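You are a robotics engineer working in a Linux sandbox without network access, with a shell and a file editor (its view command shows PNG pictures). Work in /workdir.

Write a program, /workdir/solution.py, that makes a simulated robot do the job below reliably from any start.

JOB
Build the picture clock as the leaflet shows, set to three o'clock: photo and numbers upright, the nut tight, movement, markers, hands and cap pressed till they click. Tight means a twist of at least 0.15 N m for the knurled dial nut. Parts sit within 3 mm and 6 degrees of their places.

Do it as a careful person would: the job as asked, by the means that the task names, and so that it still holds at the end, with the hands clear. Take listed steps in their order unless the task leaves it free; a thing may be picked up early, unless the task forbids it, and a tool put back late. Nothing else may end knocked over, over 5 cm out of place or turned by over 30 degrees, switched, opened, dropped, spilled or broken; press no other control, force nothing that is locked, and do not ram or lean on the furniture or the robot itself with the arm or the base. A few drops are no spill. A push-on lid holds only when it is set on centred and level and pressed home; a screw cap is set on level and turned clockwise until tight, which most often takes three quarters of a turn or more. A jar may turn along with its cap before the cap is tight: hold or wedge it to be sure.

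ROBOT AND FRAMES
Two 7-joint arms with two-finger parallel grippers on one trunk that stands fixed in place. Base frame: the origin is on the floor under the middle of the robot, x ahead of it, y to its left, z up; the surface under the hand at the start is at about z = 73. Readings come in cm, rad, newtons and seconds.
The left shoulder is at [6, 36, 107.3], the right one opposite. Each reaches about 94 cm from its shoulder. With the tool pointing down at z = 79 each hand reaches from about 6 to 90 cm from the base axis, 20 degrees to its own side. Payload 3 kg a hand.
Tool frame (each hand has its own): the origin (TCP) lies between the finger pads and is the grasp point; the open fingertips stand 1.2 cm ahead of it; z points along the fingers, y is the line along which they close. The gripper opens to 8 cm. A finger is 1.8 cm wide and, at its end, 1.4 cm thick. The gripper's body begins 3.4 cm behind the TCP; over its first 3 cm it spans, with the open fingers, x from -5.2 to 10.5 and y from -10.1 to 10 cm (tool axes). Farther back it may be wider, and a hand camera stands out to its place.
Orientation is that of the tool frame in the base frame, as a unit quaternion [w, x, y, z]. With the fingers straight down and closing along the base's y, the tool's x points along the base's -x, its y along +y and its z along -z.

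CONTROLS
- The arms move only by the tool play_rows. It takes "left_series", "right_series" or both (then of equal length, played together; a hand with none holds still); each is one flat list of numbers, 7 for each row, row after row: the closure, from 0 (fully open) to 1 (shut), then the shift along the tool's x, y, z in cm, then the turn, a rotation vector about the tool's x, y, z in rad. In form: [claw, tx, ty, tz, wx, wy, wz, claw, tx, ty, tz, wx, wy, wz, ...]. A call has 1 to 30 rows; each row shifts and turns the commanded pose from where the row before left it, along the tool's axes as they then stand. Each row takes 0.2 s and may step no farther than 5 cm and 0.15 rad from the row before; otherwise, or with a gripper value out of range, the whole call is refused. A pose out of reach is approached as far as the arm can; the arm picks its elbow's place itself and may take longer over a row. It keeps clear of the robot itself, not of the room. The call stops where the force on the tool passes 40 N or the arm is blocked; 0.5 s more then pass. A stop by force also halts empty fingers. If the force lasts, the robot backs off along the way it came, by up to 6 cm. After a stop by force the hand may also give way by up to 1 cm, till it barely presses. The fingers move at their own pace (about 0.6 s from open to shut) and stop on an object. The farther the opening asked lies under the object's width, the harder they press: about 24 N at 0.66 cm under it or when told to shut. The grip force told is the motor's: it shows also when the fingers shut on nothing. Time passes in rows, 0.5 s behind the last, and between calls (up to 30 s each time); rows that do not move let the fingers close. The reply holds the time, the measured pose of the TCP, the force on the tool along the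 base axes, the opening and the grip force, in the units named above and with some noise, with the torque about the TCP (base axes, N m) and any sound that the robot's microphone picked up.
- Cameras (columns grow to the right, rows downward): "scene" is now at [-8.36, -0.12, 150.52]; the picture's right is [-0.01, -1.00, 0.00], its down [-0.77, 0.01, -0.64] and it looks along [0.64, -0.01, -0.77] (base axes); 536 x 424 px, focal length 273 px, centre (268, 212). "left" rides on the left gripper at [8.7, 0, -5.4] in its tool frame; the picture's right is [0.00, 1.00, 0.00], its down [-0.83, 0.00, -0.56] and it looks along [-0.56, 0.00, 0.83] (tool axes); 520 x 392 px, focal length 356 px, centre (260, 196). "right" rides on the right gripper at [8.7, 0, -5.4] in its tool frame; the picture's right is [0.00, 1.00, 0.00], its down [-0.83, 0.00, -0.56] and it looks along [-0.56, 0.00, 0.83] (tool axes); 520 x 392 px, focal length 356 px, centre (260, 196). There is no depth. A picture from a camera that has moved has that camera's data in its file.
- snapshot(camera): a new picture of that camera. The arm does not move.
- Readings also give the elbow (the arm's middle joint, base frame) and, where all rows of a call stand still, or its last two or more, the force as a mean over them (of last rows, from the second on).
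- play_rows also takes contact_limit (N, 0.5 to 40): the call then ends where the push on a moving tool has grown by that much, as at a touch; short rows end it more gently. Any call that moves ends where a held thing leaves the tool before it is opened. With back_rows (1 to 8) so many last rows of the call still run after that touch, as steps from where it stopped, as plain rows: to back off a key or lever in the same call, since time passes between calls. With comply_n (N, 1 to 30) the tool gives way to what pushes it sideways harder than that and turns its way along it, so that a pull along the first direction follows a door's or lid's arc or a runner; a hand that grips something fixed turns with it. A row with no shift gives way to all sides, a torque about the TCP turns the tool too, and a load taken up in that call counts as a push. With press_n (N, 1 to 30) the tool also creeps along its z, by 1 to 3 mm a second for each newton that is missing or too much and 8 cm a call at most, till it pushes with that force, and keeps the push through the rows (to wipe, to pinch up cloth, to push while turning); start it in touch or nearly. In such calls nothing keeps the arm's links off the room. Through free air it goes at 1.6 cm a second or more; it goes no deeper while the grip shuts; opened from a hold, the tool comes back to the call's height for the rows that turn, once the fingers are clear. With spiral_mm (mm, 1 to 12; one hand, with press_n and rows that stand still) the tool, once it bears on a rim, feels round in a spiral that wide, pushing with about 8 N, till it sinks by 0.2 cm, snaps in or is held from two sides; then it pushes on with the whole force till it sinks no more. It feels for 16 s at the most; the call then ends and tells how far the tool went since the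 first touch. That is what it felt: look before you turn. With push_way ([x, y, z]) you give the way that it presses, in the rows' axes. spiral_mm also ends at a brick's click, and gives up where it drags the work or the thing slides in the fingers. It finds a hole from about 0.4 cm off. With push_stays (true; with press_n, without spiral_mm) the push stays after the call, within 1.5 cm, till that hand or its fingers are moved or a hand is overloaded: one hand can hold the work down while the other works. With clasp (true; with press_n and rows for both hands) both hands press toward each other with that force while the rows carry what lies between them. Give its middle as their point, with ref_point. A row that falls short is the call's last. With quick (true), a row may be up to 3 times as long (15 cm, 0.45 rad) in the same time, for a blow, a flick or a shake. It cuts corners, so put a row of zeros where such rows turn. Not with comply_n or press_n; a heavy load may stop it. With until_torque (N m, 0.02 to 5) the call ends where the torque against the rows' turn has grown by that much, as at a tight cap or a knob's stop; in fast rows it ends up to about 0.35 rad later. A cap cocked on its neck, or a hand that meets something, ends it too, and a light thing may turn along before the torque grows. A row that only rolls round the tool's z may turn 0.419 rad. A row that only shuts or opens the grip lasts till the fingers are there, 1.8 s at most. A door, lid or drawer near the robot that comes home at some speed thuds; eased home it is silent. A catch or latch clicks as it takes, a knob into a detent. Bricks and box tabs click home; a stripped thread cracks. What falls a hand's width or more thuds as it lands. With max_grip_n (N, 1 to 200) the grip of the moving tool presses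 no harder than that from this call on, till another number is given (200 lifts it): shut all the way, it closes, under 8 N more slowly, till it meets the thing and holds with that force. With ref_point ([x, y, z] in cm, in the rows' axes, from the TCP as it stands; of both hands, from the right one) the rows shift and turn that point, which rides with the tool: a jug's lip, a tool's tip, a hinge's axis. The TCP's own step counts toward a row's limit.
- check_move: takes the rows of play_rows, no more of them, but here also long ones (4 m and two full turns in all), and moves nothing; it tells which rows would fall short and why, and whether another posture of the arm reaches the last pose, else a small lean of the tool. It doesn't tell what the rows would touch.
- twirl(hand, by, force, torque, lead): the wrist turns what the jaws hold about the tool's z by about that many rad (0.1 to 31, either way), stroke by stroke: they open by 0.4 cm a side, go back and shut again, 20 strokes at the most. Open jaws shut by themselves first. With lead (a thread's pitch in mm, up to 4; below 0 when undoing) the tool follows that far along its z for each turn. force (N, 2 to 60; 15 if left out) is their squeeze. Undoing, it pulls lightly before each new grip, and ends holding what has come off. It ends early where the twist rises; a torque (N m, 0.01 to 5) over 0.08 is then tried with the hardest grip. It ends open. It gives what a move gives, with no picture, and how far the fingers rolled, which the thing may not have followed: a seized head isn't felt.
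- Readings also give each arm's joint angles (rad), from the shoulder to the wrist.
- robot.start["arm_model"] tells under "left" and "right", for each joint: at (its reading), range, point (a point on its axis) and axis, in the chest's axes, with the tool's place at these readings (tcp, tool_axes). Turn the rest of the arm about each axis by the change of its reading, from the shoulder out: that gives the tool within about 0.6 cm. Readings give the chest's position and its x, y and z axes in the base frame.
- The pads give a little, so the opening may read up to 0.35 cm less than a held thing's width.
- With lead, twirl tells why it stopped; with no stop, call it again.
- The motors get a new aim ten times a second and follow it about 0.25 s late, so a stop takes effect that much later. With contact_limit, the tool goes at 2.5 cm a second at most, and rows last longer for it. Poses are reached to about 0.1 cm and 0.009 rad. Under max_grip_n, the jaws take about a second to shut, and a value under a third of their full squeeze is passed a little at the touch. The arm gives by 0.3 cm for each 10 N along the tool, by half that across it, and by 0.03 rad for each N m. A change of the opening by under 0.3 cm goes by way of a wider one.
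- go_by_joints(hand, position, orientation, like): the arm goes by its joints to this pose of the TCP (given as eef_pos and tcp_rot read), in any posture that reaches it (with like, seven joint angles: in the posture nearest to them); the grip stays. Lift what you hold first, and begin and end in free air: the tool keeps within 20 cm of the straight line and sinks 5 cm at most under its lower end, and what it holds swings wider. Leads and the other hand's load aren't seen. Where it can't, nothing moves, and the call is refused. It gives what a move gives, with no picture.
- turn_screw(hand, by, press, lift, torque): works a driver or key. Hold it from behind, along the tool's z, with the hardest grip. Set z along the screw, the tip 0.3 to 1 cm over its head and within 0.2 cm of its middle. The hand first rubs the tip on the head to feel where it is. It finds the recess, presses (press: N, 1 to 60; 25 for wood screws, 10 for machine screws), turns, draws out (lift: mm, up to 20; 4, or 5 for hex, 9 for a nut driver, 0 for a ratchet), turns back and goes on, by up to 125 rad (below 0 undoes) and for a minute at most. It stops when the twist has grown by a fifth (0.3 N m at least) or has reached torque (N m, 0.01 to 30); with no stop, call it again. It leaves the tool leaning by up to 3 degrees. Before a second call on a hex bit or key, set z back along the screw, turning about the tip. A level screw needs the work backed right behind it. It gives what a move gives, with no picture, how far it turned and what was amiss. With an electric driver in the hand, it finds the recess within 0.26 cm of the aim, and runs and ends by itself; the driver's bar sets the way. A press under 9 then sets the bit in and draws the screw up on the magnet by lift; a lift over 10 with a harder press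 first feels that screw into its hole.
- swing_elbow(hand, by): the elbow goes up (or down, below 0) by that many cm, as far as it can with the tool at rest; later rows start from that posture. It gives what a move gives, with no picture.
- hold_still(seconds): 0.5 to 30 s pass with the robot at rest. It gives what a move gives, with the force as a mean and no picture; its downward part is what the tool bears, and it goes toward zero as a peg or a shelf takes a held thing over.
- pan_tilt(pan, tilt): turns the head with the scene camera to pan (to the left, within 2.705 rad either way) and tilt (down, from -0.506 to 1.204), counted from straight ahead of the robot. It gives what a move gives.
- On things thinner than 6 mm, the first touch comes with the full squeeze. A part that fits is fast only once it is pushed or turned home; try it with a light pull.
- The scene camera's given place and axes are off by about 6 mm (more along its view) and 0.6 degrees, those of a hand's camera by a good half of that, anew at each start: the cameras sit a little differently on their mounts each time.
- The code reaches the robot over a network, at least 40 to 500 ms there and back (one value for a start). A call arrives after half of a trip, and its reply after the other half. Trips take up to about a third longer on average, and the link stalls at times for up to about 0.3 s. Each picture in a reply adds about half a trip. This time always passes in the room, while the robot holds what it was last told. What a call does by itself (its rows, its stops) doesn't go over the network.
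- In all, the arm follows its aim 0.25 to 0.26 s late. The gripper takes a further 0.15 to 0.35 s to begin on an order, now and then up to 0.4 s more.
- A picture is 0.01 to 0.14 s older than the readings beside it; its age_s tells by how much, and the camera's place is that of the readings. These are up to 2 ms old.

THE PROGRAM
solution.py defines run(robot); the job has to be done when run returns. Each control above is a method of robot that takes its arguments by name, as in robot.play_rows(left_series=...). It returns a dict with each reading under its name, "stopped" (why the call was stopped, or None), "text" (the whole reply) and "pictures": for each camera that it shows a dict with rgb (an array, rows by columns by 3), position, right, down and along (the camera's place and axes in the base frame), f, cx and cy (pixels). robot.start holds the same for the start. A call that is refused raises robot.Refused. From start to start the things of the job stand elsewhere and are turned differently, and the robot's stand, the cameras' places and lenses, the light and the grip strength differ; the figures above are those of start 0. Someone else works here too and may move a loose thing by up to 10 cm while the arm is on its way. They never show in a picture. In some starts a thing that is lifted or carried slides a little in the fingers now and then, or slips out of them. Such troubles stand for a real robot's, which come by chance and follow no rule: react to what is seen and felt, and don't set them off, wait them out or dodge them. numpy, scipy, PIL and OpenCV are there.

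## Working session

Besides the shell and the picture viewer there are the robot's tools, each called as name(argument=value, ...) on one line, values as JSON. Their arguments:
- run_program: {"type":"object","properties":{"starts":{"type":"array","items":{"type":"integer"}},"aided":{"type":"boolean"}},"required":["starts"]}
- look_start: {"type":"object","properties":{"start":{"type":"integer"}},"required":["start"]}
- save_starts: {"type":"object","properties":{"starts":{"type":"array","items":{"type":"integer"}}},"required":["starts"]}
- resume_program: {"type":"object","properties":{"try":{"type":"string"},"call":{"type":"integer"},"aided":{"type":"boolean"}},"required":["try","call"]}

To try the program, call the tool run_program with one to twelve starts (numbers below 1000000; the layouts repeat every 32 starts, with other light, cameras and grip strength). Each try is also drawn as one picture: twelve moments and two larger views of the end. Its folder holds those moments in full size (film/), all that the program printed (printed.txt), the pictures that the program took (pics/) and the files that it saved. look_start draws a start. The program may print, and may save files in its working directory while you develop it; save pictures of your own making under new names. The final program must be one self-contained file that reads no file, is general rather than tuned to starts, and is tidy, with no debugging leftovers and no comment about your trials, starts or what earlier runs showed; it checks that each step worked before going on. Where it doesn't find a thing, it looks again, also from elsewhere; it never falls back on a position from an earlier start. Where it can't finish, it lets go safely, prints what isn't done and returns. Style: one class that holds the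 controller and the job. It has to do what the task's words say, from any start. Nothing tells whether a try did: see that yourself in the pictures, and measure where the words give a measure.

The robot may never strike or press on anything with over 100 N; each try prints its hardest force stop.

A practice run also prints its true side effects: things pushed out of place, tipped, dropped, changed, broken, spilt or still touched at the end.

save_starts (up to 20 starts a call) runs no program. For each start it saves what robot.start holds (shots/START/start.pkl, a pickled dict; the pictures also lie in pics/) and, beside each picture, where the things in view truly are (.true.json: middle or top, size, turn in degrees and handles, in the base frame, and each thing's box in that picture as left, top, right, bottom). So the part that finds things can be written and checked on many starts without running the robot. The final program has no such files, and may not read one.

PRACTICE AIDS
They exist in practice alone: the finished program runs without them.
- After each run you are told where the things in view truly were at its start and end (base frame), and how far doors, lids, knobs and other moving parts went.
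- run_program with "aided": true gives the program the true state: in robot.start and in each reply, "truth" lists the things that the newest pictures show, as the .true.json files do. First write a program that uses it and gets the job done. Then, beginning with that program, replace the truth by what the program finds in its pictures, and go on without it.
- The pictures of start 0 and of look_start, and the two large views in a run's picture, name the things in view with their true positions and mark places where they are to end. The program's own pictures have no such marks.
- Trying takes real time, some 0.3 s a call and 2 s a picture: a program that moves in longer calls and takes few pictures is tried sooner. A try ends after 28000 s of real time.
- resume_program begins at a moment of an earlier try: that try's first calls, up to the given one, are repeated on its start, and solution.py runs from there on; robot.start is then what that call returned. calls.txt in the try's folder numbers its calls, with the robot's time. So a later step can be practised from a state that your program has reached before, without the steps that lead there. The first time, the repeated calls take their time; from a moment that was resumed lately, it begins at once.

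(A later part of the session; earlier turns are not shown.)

```bash
cd /workdir; cat dev/b_vision.py; cat dev/z_debug.py
```

```text
# ---------------------------------------------------------------- pictures

MOUNT = rigid((8.64, 0, -5.37)) @ rigid(turn=(0, -0.597, 0)) @ rigid(turn=(0, 0, QUARTER))
FLAT = (1.0, 1.0, 0, 0, 0, 0.3)


def finger_outlines(width):
    """For each finger, corners that span its pad and its shank, in the tool's frame."""
    pad = list(product((-0.9, 0.9), (0, 1.4), (-0.7, 1.2)))
    shank = list(product((-1.05, 1.05), (0.7, 1.5), (-0.7,))) + list(product((-1.1, 1.1), (1.4, 2.8), (-2.6,)))
    return [(np.array(part) + (0, width / 2, 0)) * (1, side, 1) for side in (1, -1) for part in (pad, shank)]


def ramp(values, low, high):
    return np.clip((values - low) / (high - low), 0, 1)


def hues(rgb):
    """Red over green and green over blue, as logarithms."""
    return np.log(np.float32(rgb) + 8) @ np.float32([[1, 0], [-1, 1], [0, -1]])


def wood_hue(pictures):
    """The colour that most of a camera's pictures of the table show."""
    seen = np.vstack([hues(cv2.blur(picture["rgb"], (5, 5))[:280:6, ::6]).reshape(-1, 2) for picture in pictures])
    warm = seen[(seen.sum(1) > np.percentile(seen.sum(1), 45)) & (seen.sum(1) < np.percentile(seen.sum(1), 95))]
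    return np.median(warm, 0)


def paint_map(smooth, wood):
    """How much each pixel looks like each of the PAINTS."""
    red, green = np.moveaxis(hues(smooth) - wood, 2, 0)
    timber = ramp(cv2.GaussianBlur(2.2 * red - green, (0, 0), 1.0), -0.1, -0.06)
    small = cv2.resize(smooth[..., 0], None, fx=0.25, fy=0.25, interpolation=cv2.INTER_AREA)
    around = cv2.morphologyEx(cv2.medianBlur(np.uint8(small), 11), cv2.MORPH_CLOSE, np.ones((27, 27), np.uint8))
    if timber.mean() > 0.15:
        around = np.minimum(around, np.percentile(smooth[..., 0][timber > 0.5], 80))
    shade = np.log((cv2.resize(np.float32(around), smooth.shape[1::-1]) + 8) / (smooth[..., 0] + 8))
    blue = ramp(-red, 0.28, 0.4) * ramp(-green, 0.1, 0.25)
    brass = ramp(green - 1.2 * red, 0.07, 0.25) * ramp(red, -0.2, -0.1)
    dark = ramp(shade, 0.2, 0.65) * ramp(-red - green, 0.05, 0.25) * (1 - blue)
    return np.uint8(255 * np.dstack([1 - timber * (1 - dark), brass, dark, blue]))


def make_view(picture, hand, width, camera):
    """A hand camera's picture with its edge and colour maps. camera: its mount's error and its colour of wood."""
    told = np.eye(4)
    told[:3, :3] = Rotation.from_matrix(np.array([picture[k] for k in ("right", "down", "along")]).T).as_matrix()
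    told[:3, 3] = picture["position"]
    rgb = np.ascontiguousarray(picture["rgb"])
    smooth = cv2.GaussianBlur(np.float32(rgb), (0, 0), 0.8)
    mixed = smooth @ np.float32([[0.33, 0.8, 0.4], [0.45, -0.8, 0.6], [0.22, 0, -1.0]])
    level = cv2.GaussianBlur(mixed[..., 0], (0, 0), 2.0)[..., None] + 25
    dx, dy = (np.int16(cv2.Sobel(mixed, -1, k, 1 - k, scale=1250) / level) for k in (1, 0))
    view = Bag(hand=hand, width=width, wood=camera.wood, rgb=rgb, told=told, tool=told @ inverse(MOUNT), f=picture["f"], dx=dx, dy=dy,
               centre=np.array([picture["cx"], picture["cy"]]) - 0.5, paint=paint_map(smooth, camera.wood))
    aim_view(view, camera.fault)
    return view


def aim_view(view, fault):
    """Sets the camera's true pose and marks the pixels that the fingers leave free."""
    view.pose = view.told @ fault
    view.eye = view.pose[:3, 3]
    free = np.zeros(view.rgb.shape[:2], np.uint8)
    free[2:-2, 2:-2] = 1
    for corners in finger_outlines(view.width):
        fill_hull(free, project(view, carry(view.tool, corners)), 0)
    view.free = cv2.erode(free, np.ones((5, 5), np.uint8))


def fill_hull(image, pixels, value):
    cv2.fillConvexPoly(image, cv2.convexHull(np.int32(np.round(np.multiply(pixels, 16)))), value, shift=4)


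def project(view, points, pose=None):
    pose = view.pose if pose is None else pose
    local = (points - pose[:3, 3]) @ pose[:3, :3]
    return local[..., :2] / np.maximum(local[..., 2:], 0.5) * view.f + view.centre


def sample(image, pixels):
    """The image's values at these pixels (any leading shape), zero outside."""
    flat = np.float32(pixels).reshape(-1, pixels.shape[-2], 2)
    values = cv2.remap(image, flat, None, cv2.INTER_LINEAR)
    return np.float32(values.reshape(pixels.shape[:-1] + image.shape[2:]))


def magnification(view, point):
    """Pixels for one cm at that point."""
    return view.f / max((point - view.eye) @ view.pose[:3, 2], 1.0)


def hidden(points, eye, things):
    """Which of the points the things, given as (shape, pose), hide from the eye."""
    out = np.zeros(len(points), bool)
    for model, pose in things:
        back = inverse(pose)
        start = carry(back, points)
        ray = unit(carry(back, eye) - start)
        if np.linalg.norm(np.cross(model.middle - start, ray), axis=1).min() > model.extent:
            continue
        for normals, offsets in (body.planes for body in model.bodies):
            slope = ray @ normals.T
            way = (offsets - 0.01 - start @ normals.T) / np.where(np.abs(slope) < 1e-9, 1e-9, slope)
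            leaves = np.where(slope > -1e-9, way, np.inf).min(1)
            out |= leaves > np.maximum(np.where(slope <= -1e-9, way, -np.inf).max(1), 0) + 0.01
    return out


def visible(view, points, blockers=()):
    seen = sample(view.free, project(view, points)) > 0
    if seen.any():
        seen[seen] = ~hidden(points[seen], view.eye, blockers)
    return seen


def trace(view, model, pose, blockers=()):
    """The model's edge points that the view shows, with their pixels and outward normals."""
    sight = unit(carry(inverse(pose), view.eye) - model.points)
    one, other = (sight * model.one).sum(1), (sight * model.other).sum(1)
    rim = (one > 0) != (other > 0)
    keep = np.flatnonzero(rim | model.sharp & (np.minimum(one, other) > 0.12))
    itself = [(model, pose)] if len(model.bodies) > 1 else []
    if len(keep):
        keep = keep[visible(view, carry(pose, model.points[keep]), itself + list(blockers))]
    world = carry(pose, model.points[keep])
    pixels = project(view, world)
    tangent = (project(view, world + 0.01 * model.along[keep] @ pose[:3, :3].T) - pixels) * 100
    outward = project(view, world + 0.01 * (model.one + model.other)[keep] @ pose[:3, :3].T) - pixels
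    normal = unit(tangent[:, ::-1] * (1, -1))
    normal *= np.where((normal * outward).sum(1) < 0, -1, 1)[:, None]
    return Bag(view=view, points=model.points[keep], pixels=pixels, normal=normal, rim=rim[keep],
               paint=model.paint[keep], length=model.length[keep] * np.linalg.norm(tangent, axis=1),
               scale=magnification(view, carry(pose, model.middle)))


def traces(views, model, pose, blockers=()):
    return [edges for edges in (trace(view, model, pose, blockers) for view in views) if len(edges.points) > 3]


def edge_strength(view, pixels, normal):
    """How sharply the colour changes across the normal."""
    change = sample(view.dx, pixels) * normal[..., :1] + sample(view.dy, pixels) * normal[..., 1:]
    return np.sqrt(np.einsum("...i,...i", change, change)) / 1e4


def match(edges, reach):
    """Looks reach cm along each normal for the picture's edge; adds its pixel and a weight."""
    edges.reach = max(1.5, round(2 * reach * edges.scale) / 2)
    steps = np.arange(-edges.reach - 0.5, edges.reach + 0.6, 0.5)
    pixels = edges.pixels[:, None] + edges.normal[:, None] * steps[:, None]
    strength = edge_strength(edges.view, pixels, edges.normal[:, None])
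    peak = (strength[:, 1:-1] >= strength[:, :-2]) & (strength[:, 1:-1] > strength[:, 2:])
    merit = peak * np.sqrt(strength[:, 1:-1]) * np.exp(-0.5 * (steps[1:-1] / edges.reach) ** 2)
    best, row = merit.argmax(1) + 1, np.arange(len(pixels))
    before, top, after = (strength[row, best + k] for k in (-1, 0, 1))
    edges.offset = steps[best] + 0.25 * np.clip((before - after) / np.minimum(before - 2 * top + after, -1e-6), -1, 1)
    edges.found = edges.pixels + edges.normal * edges.offset[:, None]
    edges.clear = peak.any(1) * np.clip(top / 0.045, 0, 1)
    edges.length = edges.length * np.where(edges.rim | (edges.paint != PAINTS.index("brass")), 1.0, 0.3)
    edges.weight = edges.clear ** 2 * np.clip(edges.length / 4, 0, 1)
    return edges


def misfit(edges, pose, camera=None):
    return ((project(edges.view, carry(pose, edges.points), camera) - edges.found) * edges.normal).sum(1)


def descend(errors, matched, start, spread):
    """Robust least squares on errors(x) in pixels; spread is how far each x is expected from zero."""
    weight = np.concatenate([edges.weight for edges in matched])
    tolerance = np.concatenate([np.full(len(edges.weight), edges.reach / 3) for edges in matched])
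    x, free = start.copy(), np.flatnonzero(spread)
    now = errors(x)
    slope = np.array([(errors(x + 1e-4 * np.eye(len(x))[k]) - now) / 1e-4 for k in free]).T
    step = np.zeros(len(free))
    for _ in range(5):
        trust = weight / (1 + ((now + slope @ step) / tolerance) ** 2)
        step = -np.linalg.solve(slope.T * trust @ slope + np.diag(spread[free] ** -2.0),
                                slope.T * trust @ now + x[free] / spread[free] ** 2)
    x[free] += step
    return x


def refine(views, model, pose, spread=FLAT, reaches=(0.3, 0.2, 0.1, 0.05), blockers=(), frame=None):
    """Moves the pose, in the axes of frame or else the base's, till the model's edges lie on those of the views."""
    frame = yawed(carry(pose, model.middle), 0) if frame is None else frame
    local, x = inverse(frame) @ pose, np.zeros(6)

    def moved(y):
        return frame @ rigid(y[:3], y[3:]) @ local

    for reach in reaches:
        matched = [match(edges, reach) for edges in traces(views, model, moved(x), blockers)]
        if matched:
            x = descend(lambda y: np.concatenate([misfit(edges, moved(y)) for edges in matched]),
                        matched, x, np.array(spread, float))
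    return moved(x)


def agreement(views, model, pose, blockers=()):
    """The share of the model's visible edges that the views bear out."""
    good, total = 0.0, 20.0
    for edges in traces(views, model, pose, blockers):
        match(edges, 0.08)
        good += edges.length @ (edges.clear * np.exp(-(edges.offset / max(0.9, 0.05 * edges.scale)) ** 2))
        total += edges.length.sum()
    return good / total


def contrast(views, model, pose, shifts=((0, 0, 0),), blockers=()):
    """For each shift of the pose, how much more of the model's paint lies inside its outline than outside."""
    good, total = np.zeros(len(shifts)), 20.0
    middle = carry(pose, model.middle)
    for edges in traces(views, model, pose, blockers):
        rim = np.flatnonzero(edges.rim & (edges.paint < PAINTS.index(None)))
        if len(rim):
            moves = project(edges.view, middle + shifts) - project(edges.view, middle)
            across = edges.normal[rim] * max(1.3, model.probe * edges.scale)
            inside, outside = (sample(edges.view.paint, edges.pixels[rim] + side * across + moves[:, None])
                               [:, np.arange(len(rim)), edges.paint[rim]] for side in (-1, 1))
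            good += (inside - outside) @ edges.length[rim] / 255
            total += edges.length[rim].sum()
    return good / total


# ================= development wrapper =================
import pickle, time, os, traceback, copy
cv2.setNumThreads(1)
np.set_printoptions(precision=2, suppress=True, linewidth=200, legacy='1.25')
LOG = open('log.txt', 'w'); CTX = open('ctx.pkl', 'wb'); T0 = time.time(); TRUTH = open('truth.pkl', 'wb')
class Proxy:
    def __init__(s, robot): s.r = robot; s.start = robot.start; s.Refused = robot.Refused; s.n = 0; s.t = 0; s.truth = None; s.last = robot.start
    def __getattr__(s, name):
        def call(**k):
            try: rep = getattr(s.r, name)(**k)
            except s.Refused as e: log('  REFUSED', name, str(e)[:200]); raise
            s.n += 1; s.t = rep.get('t', s.t); s.truth = rep.get('truth') or s.truth
            if rep.get('truth'): pickle.dump((s.n, rep['truth']), TRUTH); TRUTH.flush()
            opts = {a: b for a, b in k.items() if 'series' not in a and a not in ('push_way', 'hand', 'position', 'orientation', 'like')}
            if name == 'check_move':
                if 'every row' not in rep['text']: log('  check_move', rep['text'][:200])
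            elif name != 'snapshot':
                h = B.hand or 'right'; heard = re.findall(r'heard[^\n]*', rep['text'])
                if opts or rep['stopped'] or heard or VERBOSE:
                    log('   ', name, opts, 'pos', rep[h + '_eef_pos'], 'F', rep[h + '_contact_force'], 'w', rep[h + '_width'], (rep['stopped'] or '')[:110], *heard)
                if name == 'twirl': log('     ', [l for l in rep['text'].split('\n') if 'roll' in l][:1])
            return rep
        return call
VERBOSE = False
def log(*a): print(f'{R.n:4d} {R.t:6.0f}', *a, file=LOG, flush=True)
def pp(p): return f'[{p[0,3]:.2f} {p[1,3]:.2f} {p[2,3]:.2f} h{np.degrees(heading(p)):.1f} l{np.degrees(lean(p)):.1f}]'
def tp(p): return f'[{p[0,3]:.2f} {p[1,3]:.2f} {p[2,3]:.2f} y{np.degrees(np.arctan2(-p[0,1],p[1,1])):.0f} p{np.degrees(np.arcsin(p[2,0])):.0f}]'
def dp(a, b): return f'd{b[:3,3]-a[:3,3]} r{np.degrees(turn_between(a,b))}'
def pt(p): return f'{p.kind}{"" if p.number is None else p.number}{pp(p.pose)} m{p.merit:.2f}'
def true_near(at):
    ts = [t for t in R.truth or [] if 'case' not in t['name'] and 'rack' not in t['name']]
    if not ts: return ''
    t = min(ts, key=lambda t: np.linalg.norm(np.array(t['centre']) - at)); return f"TRUE {t['name']} {t['centre']} y{t.get('yaw')} t{t.get('tilt')}"
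def state(s): return {k: v for k, v in vars(s).items() if k not in ('robot', 'reading', 'walls', 'obstacles', 'stage')}
class Debug(ClockBuilder):
    stage = ''
    def look(s):
        v = super().look()
        pickle.dump(dict(n=R.n, stage=s.stage, hand=v.hand, width=v.width, told=v.told, f=v.f, state=state(s)), CTX); CTX.flush(); return v
    def survey(s):
        s.stage = 'survey'; log('SURVEY'); t = time.process_time(); super().survey()
        log('  case', pp(s.case), 'rack', pp(s.rack), 'cpu', round(time.process_time() - t))
        for p in s.loose: log('   ', pt(p))
        pickle.dump((np.float16(s.walls), np.float16(s.obstacles)), open(f'maps{R.n}.pkl', 'wb'))
    def search(s, place):
        s.stage = 'search'; old = list(s.loose); log('  search', place); super().search(place)
        log('    new', [pt(p) for p in s.loose if not any(p is o for o in old)], 'gone', [pt(o) for o in old if not any(p is o for p in s.loose)])
    def attempt(s, step):
        log('STEP', step.name, f'real {time.time()-T0:.0f} cpu {time.process_time():.0f}'); pickle.dump(state(s), open(f'st/{R.n}.pkl', 'wb'))
        return super().attempt(step)
    def choose(s, step):
        p, m = super().choose(step); log('  choose', pt(p), m.hand, 'final' if m.final else 'ROUGH' if m.rough else 'aside', f'cost {m.cost:.1f} open {m.opening:.1f}', tp(p.pose @ m.hold), '->', tp(m.end @ m.hold)); return p, m
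    def inspect(s, part, move):
        s.stage = 'inspect'; a = part.pose; ok = None
        try: ok = super().inspect(part, move); return ok
        finally: log('  inspect', ok, pt(part), dp(a, part.pose), true_near(hub_of(part)))
    def pick(s, part, move):
        s.stage = 'pick'; g = part.pose @ move.hold; super().pick(part, move); log('  picked w', s.width(), 'elbow', s.reading[s.hand + '_elbow'], s.reading[s.hand + '_joint angles'])
    def fit_boards(s, *a):
        r = super().fit_boards(*a); log('  calib', *[f'{h} {dp(np.eye(4), c.fault)}' for h, c in s.cameras.items()], pp(r[0]), pp(r[1])); return r
    def check_hold(s, view):
        a = s.held.pose; r = super().check_hold(view); m = SHAPES[s.held.part.kind]; p = view.tool @ s.held.pose
        log('  hold', dp(a, s.held.pose), f'agr {agreement([view], m, view.tool @ a):.2f}->{agreement([view], m, p):.2f}', 'mid', carry(p, m.middle), pp(p), true_near(carry(p, m.middle))); return r
    def check_case(s, view, *a):
        b = s.case
        try: return super().check_case(view, *a)
        finally: log('  case', pp(s.case), dp(b, s.case)[:22], f"agr {agreement([view], SHAPES['case face'], s.case, s.built()):.2f}")
    def swing(s, goal):
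        a = s.reading[s.hand + '_joint angles']; super().swing(goal)
        if abs(a[2]) > 1.2: log('  swing', s.hand, a, '->', s.reading[s.hand + '_joint angles'])
    def insert(s, *a): s.stage = 'insert'; return super().insert(*a)
    def lay(s, end): s.stage = 'lay'; log('  lay', pp(end)); return super().lay(end)
    def push_home(s, step):
        ok = super().push_home(step); log('  home', ok, pp(inverse(s.case) @ s.tool() @ s.held.pose), 'seat', pp(step.seat)); return ok
    def verify(s, step):
        s.stage = 'verify'; return super().verify(step)
    def free_hand(s): s.stage = 'free'; log('FREE'); return super().free_hand()
_print = print
def print(*a, **k):
    if not k: _print(f'{R.n:4d} {R.t:6.0f} !!', *a, file=LOG, flush=True)
    if 'Setback' not in str(a[0]): _print(*a, **k)
RESUME = None
def run(robot):
    global R, B
    os.makedirs('st', exist_ok=True); R = Proxy(robot); B = Debug(R)
    try:
        if RESUME:
            d, n = RESUME; d = '/workdir/runs/' + d; R.n = n; vars(B).update(pickle.load(open(f'{d}/st/{n}.pkl', 'rb')))
            f = max((int(f[4:-4]) for f in os.listdir(d) if f.startswith('maps') and int(f[4:-4]) <= n))
            B.walls, B.obstacles = map(np.float32, pickle.load(open(f'{d}/maps{f}.pkl', 'rb')))
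            pickle.dump((np.float16(B.walls), np.float16(B.obstacles)), open(f'maps{n}.pkl', 'wb'))
            if 'left_eef_pos' not in B.reading: B.reading = R.hold_still(seconds=0.5)
        B.build()
    except Exception:
        log(traceback.format_exc()); _print(traceback.format_exc()[-600:])
    log('END', f'real {time.time()-T0:.0f} cpu {time.process_time():.0f}')
```

```bash
cd /workdir; cat dev/c_scene.py
```

```text
# ---------------------------------------------------------------- the table, mapped from above

CELL, CORNER, CELLS = 0.2, np.array([24.0, -80.0]), (400, 740)
PLACES = np.float32(CORNER + CELL * np.moveaxis(np.indices(CELLS), 0, -1))


def map_pixels(points):
    """Column and row of base points on the map."""
    return ((np.asarray(points)[..., :2] - CORNER) / CELL)[..., ::-1]


def map_cells(points):
    column, row = np.moveaxis(np.int32(map_pixels(points) + 0.5), -1, 0)
    return np.clip(row, 0, CELLS[0] - 1), np.clip(column, 0, CELLS[1] - 1)


def map_place(cell):
    return CORNER + CELL * np.asarray(cell)


def away_from(place):
    """Each cell's distance from the place."""
    return np.linalg.norm(PLACES - np.float32(place[:2]), axis=-1)


def blurred(image, width):
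    return cv2.GaussianBlur(np.float32(image), (0, 0), width / CELL)


def disc(radius):
    steps = CELL * np.arange(-round(radius / CELL), round(radius / CELL) + 1)
    return np.uint8(np.hypot(steps, steps[:, None]) < radius + CELL / 2)


def distance_to(mask):
    return CELL * cv2.distanceTransform(np.uint8(~mask), cv2.DIST_L2, cv2.DIST_MASK_PRECISE)


def from_above(view, image, height):
    """The image as it falls on a level plane that high over the table."""
    plane = np.array([[0, CELL, CORNER[0]], [CELL, 0, CORNER[1]], [0, 0, TABLE + height]])
    plane[:, 2] -= view.eye
    lens = np.array([[view.f, 0, view.centre[0]], [0, view.f, view.centre[1]], [0, 0, 1]])
    return cv2.warpPerspective(image, lens @ view.pose[:3, :3].T @ plane, CELLS[::-1],
                               flags=cv2.INTER_LINEAR | cv2.WARP_INVERSE_MAP)


def votes(views, images, height, blockers=()):
    """The mean of the views' images on a level plane, and how many views see each cell."""
    total, count = 0, np.zeros(CELLS, np.uint16)
    for view, image in zip(views, images):
        seen = from_above(view, view.free, height)
        for corners in (carry(pose, body.corners) for model, pose in blockers for body in model.bodies):
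            above = np.maximum(corners[:, 2:] - TABLE - height, 0)
            if above.any():
                throw = above / np.maximum(view.eye[2] - corners[:, 2:], 1)
                fill_hull(seen, map_pixels(corners + (corners - view.eye) * throw), 0)
        laid = from_above(view, image, height)
        total = total + np.uint16(cv2.bitwise_and(laid, laid, mask=seen)).reshape(CELLS + (-1,))
        count += seen
    return np.float32(total) / np.float32(255 * np.maximum(count, 1))[..., None], count


def relief(things):
    """The height over the table of the things, given as (shape, pose), for each cell."""
    heights = np.zeros(CELLS, np.float32)
    bodies = [carry(pose, body.corners) for model, pose in things for body in model.bodies]
    for corners in sorted(bodies, key=lambda corners: corners[:, 2].max()):
        fill_hull(heights, map_pixels(corners), corners[:, 2].max() - TABLE)
    return heights


def find_board(views, holes, height, period):
    """The pose of the case or the rack, from the pattern of its holes."""
    greys = [np.log(np.float32(cv2.blur(view.rgb[..., 1], (3, 3))) + 10) for view in views]
    spots = [np.uint8(255 * ramp(cv2.morphologyEx(g, cv2.MORPH_BLACKHAT, np.ones((21, 21))), 0.1, 0.6)) for g in greys]
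    mean, count = votes(views, spots, height)
    mean = mean[..., 0] * (count > 1)
    spot = np.clip(blurred(mean, 0.35) - blurred(mean, 1.0), -0.05, 0.1)
    tries = []
    for yaw in np.arange(0, period, 0.035):
        offsets = np.int32(np.round(carry(yawed((0, 0, 0), yaw), np.c_[holes, np.zeros(len(holes))])[:, :2] / CELL))
        total = sum(np.roll(spot, -offset, (0, 1)) for offset in offsets)
        tries.append((total.max(), yawed((*map_place(np.unravel_index(total.argmax(), CELLS)), TABLE), yaw)))
    return max(tries, key=lambda found: found[0])[1]


def calibrate(views, boards, cameras, reaches):
    """Fits the boards, given as (shape, pose), and the errors of both cameras' mounts to all views at once."""
    spread = np.array([0.3, 0.3, 0.3, 0.01, 0.01, 0.01] * len(cameras) + list(FLAT) * len(boards))
    x = np.concatenate([np.r_[camera.fault[:3, 3], turn_between(np.eye(4), camera.fault)] for camera in cameras.values()]
                       + [np.zeros(6 * len(boards))])

    def unpack(y):
        steps = y.reshape(-1, 6)
        return ({hand: rigid(step[:3], step[3:]) for hand, step in zip(cameras, steps)},
                [(model, nudged(pose, step)) for (model, pose), step in zip(boards, steps[len(cameras):])])

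    def errors(y):
        faults, placed = unpack(y)
        return np.concatenate([misfit(edges, placed[k][1], edges.view.told @ faults[edges.view.hand])
                               for k, edges in matched])

    for reach in reaches:
        placed = unpack(x)[1]
        matched = [(k, match(edges, reach)) for k, (model, pose) in enumerate(placed)
                   for edges in traces(views, model, pose, placed[:k] + placed[k + 1:])]
        x = descend(errors, [edges for _, edges in matched], x, spread)
        for hand, fault in unpack(x)[0].items():
            cameras[hand].fault = fault
        for view in views:
            aim_view(view, cameras[view.hand].fault)
    return [pose for _, pose in unpack(x)[1]]


def upright_case(views, pose):
    """Of the case's four quarter turns, the one whose pocket lies where the views show it."""
    turns = [pose @ yawed((0, 0, 0), k * QUARTER) for k in range(4)]
    return max(turns, key=lambda turn: agreement(views, SHAPES["pocket"], turn, [(SHAPES["case"], turn)]))


def follow_case(views, guesses, blockers):
    """The pose, near one of the guesses, that the views bear out for the case; None if there is none."""
    face = SHAPES["case face"]
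    poses = [refine(views, face, pose, (play, play, 0, 0, 0, play / 10), (1.5 * play, play, 0.2, 0.1, 0.05), blockers)
             for pose, play in guesses]
    best = max(poses, key=lambda pose: agreement(views, face, pose, blockers))
    return best if agreement(views, face, best, blockers) > 0.33 else None


def stamp_fits(signal, patches, yaws, allowed):
    """For each yaw, (score, pose) where the patches, given as (outline, weight), fit the map's signal best."""
    for yaw in yaws:
        stamp = np.zeros((271, 271), np.float32)
        for outline, weight in patches:
            fill_hull(stamp, 135 + (outline @ yawed((0, 0, 0), -yaw)[:2, :2])[:, ::-1] / CELL, weight)
        fit = np.where(allowed, cv2.filter2D(np.float32(signal), -1, stamp, borderType=cv2.BORDER_CONSTANT), -np.inf)
        yield fit.max(), yawed((*map_place(np.unravel_index(fit.argmax(), CELLS)), TABLE), yaw)


def seek_case(views, last, blockers):
    """The case after it has been pushed away: a square of its size without wood, with wood around it."""
    shares, count = votes(views, [view.paint for view in views], CASE_TOP - 0.5)
    fits = stamp_fits((shares[..., 0] - 0.5) * (count > 0), [(square(12.5), -1), (square(10.3), 1)],
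                      heading(last) + np.linspace(-0.3, 0.3, 7), away_from(last[:2, 3]) < 13)
    guesses = [(shifted(pose, (x, y, 0)), 0.7) for _, pose in fits for x, y in ring(0.9, count=4)]
    return follow_case(views, guesses + [(last, 0.3)], blockers)


def leaning(behind_foot):
    """The height of a leaflet that far behind its foot."""
    return np.float32((behind_foot > 0) * np.minimum(1 + behind_foot / LEAFLET_LEAN, 28))


def find_walls(views, boards):
    """The heights of the walls, of the clock's leaflet, and of other wide things that may be leaflets."""
    shares, count = votes(views, [view.paint for view in views], 0.1, boards)
    fits = stamp_fits((shares[..., 0] - 0.65) * (count > 0), [(oblong(-3, 8, -24, 24), -1), (oblong(0, 8, -21, 21), 1)],
                      np.linspace(-0.2, 0.2, 41), (PLACES[..., 0] > 70) & (np.abs(PLACES[..., 1] + 10) < 35))
    leaflet = max(fits, key=lambda fit: fit[0])[1]
    behind, along = np.moveaxis((PLACES - leaflet[:2, 3]) @ leaflet[:2, :2], 2, 0)
    covered = (blurred(shares[..., 0], 0.3) > 0.55) & (relief(boards) == 0) & ((behind < -6) | (along > 30))
    cores, total = ndimage.label(distance_to(~covered) > 3.0)
    wide = (ndimage.sum_labels(cores > 0, cores, range(total + 1)) * CELL ** 2 > 45)[cores] & (PLACES[..., 1] > 30)
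    others = cv2.morphologyEx(np.uint8(covered & (distance_to(wide) < 4.5)), cv2.MORPH_OPEN, np.ones((7, 7))) > 0
    return np.max([leaning(behind * (np.abs(along) < 21.1)), find_side_wall(views, boards), np.float32(45 * (PLACES[..., 0] > 101.5)),
                   leaning(PLACES[..., 0] - np.maximum.accumulate(np.where(others, 0, PLACES[..., 0])))], 0)


def find_side_wall(views, boards):
    """The heights of the wall on the right, which begins where the wood's grain ends, and of its window sill."""
    grey, count = votes(views, [np.ascontiguousarray(view.rgb[..., 1]) for view in views], 0, boards)
    grey = cv2.blur(np.log(grey[..., 0] + 0.03), (7, 1))
    grain = np.abs(cv2.blur(grey, (1, 3)) - cv2.blur(grey, (1, 9))) * (count > 0)
    x, y = PLACES[:, 0, 0], PLACES[0, :, 1]
    grain = np.median(grain[(x > 36) & (x < 80)], 0)
    edge = y[(y < -45) & (grain < 0.4 * np.median(grain[np.abs(y + 42) < 6]))].max(initial=y[0]) + 1.5
    return np.float32(np.maximum(45 * (y < edge), 23 * (y < edge + 11) * (x[:, None] < 46)))


def find_obstacles(views, boards, parts, walls):
    """Heights of all that has no model: columns through which few views show bare wood."""
    images = [np.ascontiguousarray(view.paint[..., 0]) for view in views]
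    heights, column = np.zeros(CELLS, np.float32), np.ones(CELLS, bool)
    least = np.where(votes(views, images, 0.2, boards)[1] > 5, 0.35, 0.7)
    for height in np.arange(0.2, 13, 1.0):
        shares, count = votes(views, images, height, boards)
        share = np.where(count > 0, shares[..., 0], height > 1)
        column &= share > least
        heights[column & (share > 0.7)] = height + 1.0
    known = (distance_to((walls > 0) | (relief(boards[:1]) > 0)) < 3.0) | (relief(boards) > 0)
    known |= distance_to(relief([solid_of(part) for part in parts]) > 0) < np.where(heights < 7, 1.2, 0.6)
    return np.maximum(cv2.morphologyEx(np.float32(heights * ~known), cv2.MORPH_OPEN, disc(0.6)), walls)


def blind_spots(views, boards, walls):
    """Places on the table that too few of the views show."""
    unseen = ((votes(views, [view.free for view in views], 0.8, boards)[1] < 2) & (relief(boards) == 0)
              & (distance_to(walls > 0) > 1) & (distance_to(walls > 40) > 8) & (np.abs(PLACES - (64, -11)) < (32, 61)).all(-1))
    places = []
    while len(places) < 4 and unseen.any():
        places.append(map_place(np.unravel_index((blurred(unseen, 3.0) * unseen).argmax(), CELLS)))
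        unseen &= away_from(places[-1]) > 12
    return places


# ---------------------------------------------------------------- loose parts

def solid_of(part):
    return SHAPES[part.kind], part.pose


def hub_of(part):
    return carry(part.pose, KINDS[part.kind].hub)


def resting(kind, tilt, yaw, place, floor):
    """The pose of a part that lies on the floor with its hub over the place."""
    pose = rigid(turn=(0, 0, yaw)) @ rigid(turn=(0, tilt, 0))
    pose[:2, 3] = place[:2] - carry(pose, KINDS[kind].hub)[:2]
    pose[2, 3] = floor - carry(pose, SHAPES[kind].corners)[:, 2].min()
    return pose


def find_blobs(views, floors, blockers):
    """For each paint, the cells that it covers on floors of the given heights."""
    best = np.zeros(CELLS + (4,), np.float32)
    for floor in np.unique(floors):
        near = (distance_to(floors == floor) < 0.6)[..., None]
        for height in (0.4, 1.25):
            best = np.maximum(best, near * votes(views, [view.paint for view in views], floor + height, blockers)[0])
    return {paint: ndimage.binary_fill_holes(blurred(best[..., PAINTS.index(paint)], 0.15) > 0.35)
            for paint in ("blue", "dark", "brass")}


def best_views(views, point, blockers, most):
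    """The views that show this point largest."""
    probes = point + np.c_[ring(0.8, count=4), np.zeros(4)]
    shown = [view for view in views if visible(view, probes, blockers).sum() > 1]
    return sorted(shown, key=lambda view: -magnification(view, point))[:most]


def merit(views, kind, pose, blockers=()):
    model = SHAPES[kind]
    return (agreement(views, model, pose, blockers) + contrast(views, model, pose, blockers=blockers)[0]) / 2


def guesses(views, kinds, spot):
    """For each part and way of lying that could give the blob: (contrast, kind, pose)."""
    for kind in kinds:
        known = KINDS[kind]
        if known.paint == spot.paint and known.widths[0] < spot.width < known.widths[1]:
            steps = np.linspace(-known.roam, known.roam, 7 if known.roam < 1 else 17)
            shifts = np.array(list(product(steps, steps, [0])))
            ways = [(tilt, yaws, spot.floor) for tilt, yaws in known.rests]
            if spot.in_socket and kind in ("tile", "stud"):
                ways.append((*known.rests[0], spot.floor - PIN))
            for tilt, yaws, level in ways:
                poses = [resting(kind, tilt, yaw, spot.place, level) for yaw in yaws]
                scores = np.array([contrast(views, SHAPES[kind], pose, shifts) for pose in poses])
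                turn, shift = np.unravel_index(scores.argmax(), scores.shape)
                yield scores.max(), kind, shifted(poses[turn], shifts[shift])


def polish(views, kind, pose, blockers):
    """The best fit near the pose. A large part is also tried shifted, and in the turns that look alike."""
    model, known = SHAPES[kind], KINDS[kind]

    def best_of(starts):
        return max((refine(views, model, start, blockers=blockers) for start in starts),
                   key=lambda fit: agreement(views, model, fit, blockers))

    pose = best_of([pose])
    for _ in range(2 * (known.roam > 1)):
        pose = best_of([shifted(pose, (x, y, 0)) for x, y in [(0, 0), *ring(0.7, count=6)]])
        pose = best_of([pose @ rigid(known.hub) @ yawed((0, 0, 0), turn) @ rigid(-known.hub) for turn in known.twins])
    return pose


def identify(views, kinds, spot, blockers):
    """The part that explains a blob best, or None."""
    views = best_views(views, np.r_[spot.place, spot.floor + 1.0], blockers, 6)
    fits = [(kind, polish(views, kind, pose, blockers))
            for score, kind, pose in sorted(guesses(views[:3], kinds, spot), key=lambda guess: -guess[0])[:5] if score > 0.2]
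    return max((Bag(kind=kind, pose=pose, merit=merit(views, kind, pose, blockers), width=spot.width, number=None,
                    inspected=False, layings=0) for kind, pose in fits), key=lambda part: part.merit, default=None)


def spot_at(place, paint, width, floors, sockets):
    return Bag(place=place[:2], paint=paint, width=width, floor=TABLE + floors[map_cells(place)],
               in_socket=np.linalg.norm(sockets - place[:2], axis=1).min() < 0.9)


def find_parts(views, kinds, boards, sockets, wanted, known):
    """The loose parts of these kinds that the views show in the wanted cells, other than the known things."""
    floors, parts = relief(boards), []
    for paint, blob in find_blobs(views, floors, boards).items():
        untried = np.uint8(wanted)
        while any(KINDS[kind].paint == paint for kind in kinds):
            taken = distance_to(relief(known + [solid_of(part) for part in parts]) > 0) < 0.3
            depth = blurred(distance_to(taken | ~blob), 0.2) * untried
            cell = np.unravel_index(depth.argmax(), CELLS)
            spot = spot_at(map_place(cell), paint, float(depth[cell]), floors, sockets)
            if spot.width < (0.3 if paint == "brass" else 0.5):
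                break
            cv2.circle(untried, (int(cell[1]), int(cell[0])), round(1.5 * spot.width / CELL), 0, -1)
            if not (spot.in_socket and paint == "dark" and spot.width < 0.8):
                part = identify(views, kinds, spot, boards)
                if part and part.merit > 0.36 and not taken[map_cells(hub_of(part))]:
                    read_face(views, part, boards)
                    parts.append(part)
    return parts


def track(views, part, blockers):
    """The pose, near the part's last one, that the views bear out best."""
    model = SHAPES[part.kind]
    shifts = np.array(list(product(np.linspace(-0.6, 0.6, 9), np.linspace(-0.6, 0.6, 9), [0])))
    scores = contrast(views, model, part.pose, shifts, blockers) - 0.1 * np.linalg.norm(shifts, axis=1)
    spread = FLAT[:5] + (0,) if part.kind in ROUND and abs(part.pose[2, 2]) > 0.95 else FLAT
    poses = [refine(views, model, shifted(part.pose, shift), spread, blockers=blockers) for shift in (0, shifts[scores.argmax()])]
    return max(poses, key=lambda pose: merit(views, part.kind, pose, blockers))


def face_print(views, pose, half, height, blockers=()):
    """What the views show on a square of the part's upper face, its +y at the top; None if they don't show it."""
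    steps = np.linspace(-half, half, 33)
    points = carry(pose, np.dstack([*np.meshgrid(steps, -steps), np.full((33, 33), height)]))
    patches = [sample(view.rgb, project(view, points)) for view in best_views(views, points[16, 16], blockers, 4)
               if unit(view.eye - points[16, 16]) @ pose[:3, 2] > 0.45
               and visible(view, points[::8, ::8].reshape(-1, 3), blockers).all()]
    return np.median(patches[:3], 0) if patches else None


def numeral(number):
    """The look of a tile's underlined number, with a margin for shifts."""
    image = np.zeros((39 * 4, 39 * 4), np.uint8)
    for stroke in NUMERALS[number] + [[(-0.52, -0.85), (0.52, -0.85)]]:
        cv2.polylines(image, [np.int32(np.multiply(stroke, (58, -58)) + 78)], False, 255, 13, cv2.LINE_AA)
    return cv2.GaussianBlur(np.float32(cv2.resize(image, (39, 39), interpolation=cv2.INTER_AREA)), (0, 0), 0.9)


def read_face(views, part, blockers):
    """Reads a tile's number or the photo (number 0) and turns the part's pose so that the print is upright in it."""
    if part.kind not in ("tile", "photo"):
        return
    patch = face_print(views, part.pose, *((1.1, 1.7) if part.kind == "tile" else (4.4, 0.4)), blockers)
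    if patch is None:
        return
    faces = [np.rot90(patch[..., 0], -turn).copy() for turn in range(4)]
    if part.kind == "tile":
        score, number, turn = max((cv2.matchTemplate(numeral(number), face, cv2.TM_CCOEFF_NORMED).max() - 0.7, number, turn)
                                  for number in NUMERALS for turn, face in enumerate(faces))
    else:
        score, number, turn = max((np.log(face[:10].mean() / face[-10:].mean()) - 0.15, 0, turn) for turn, face in enumerate(faces))
    if score > 0:
        part.number, part.pose = number, part.pose @ yawed((0, 0, 0), turn * QUARTER)
```

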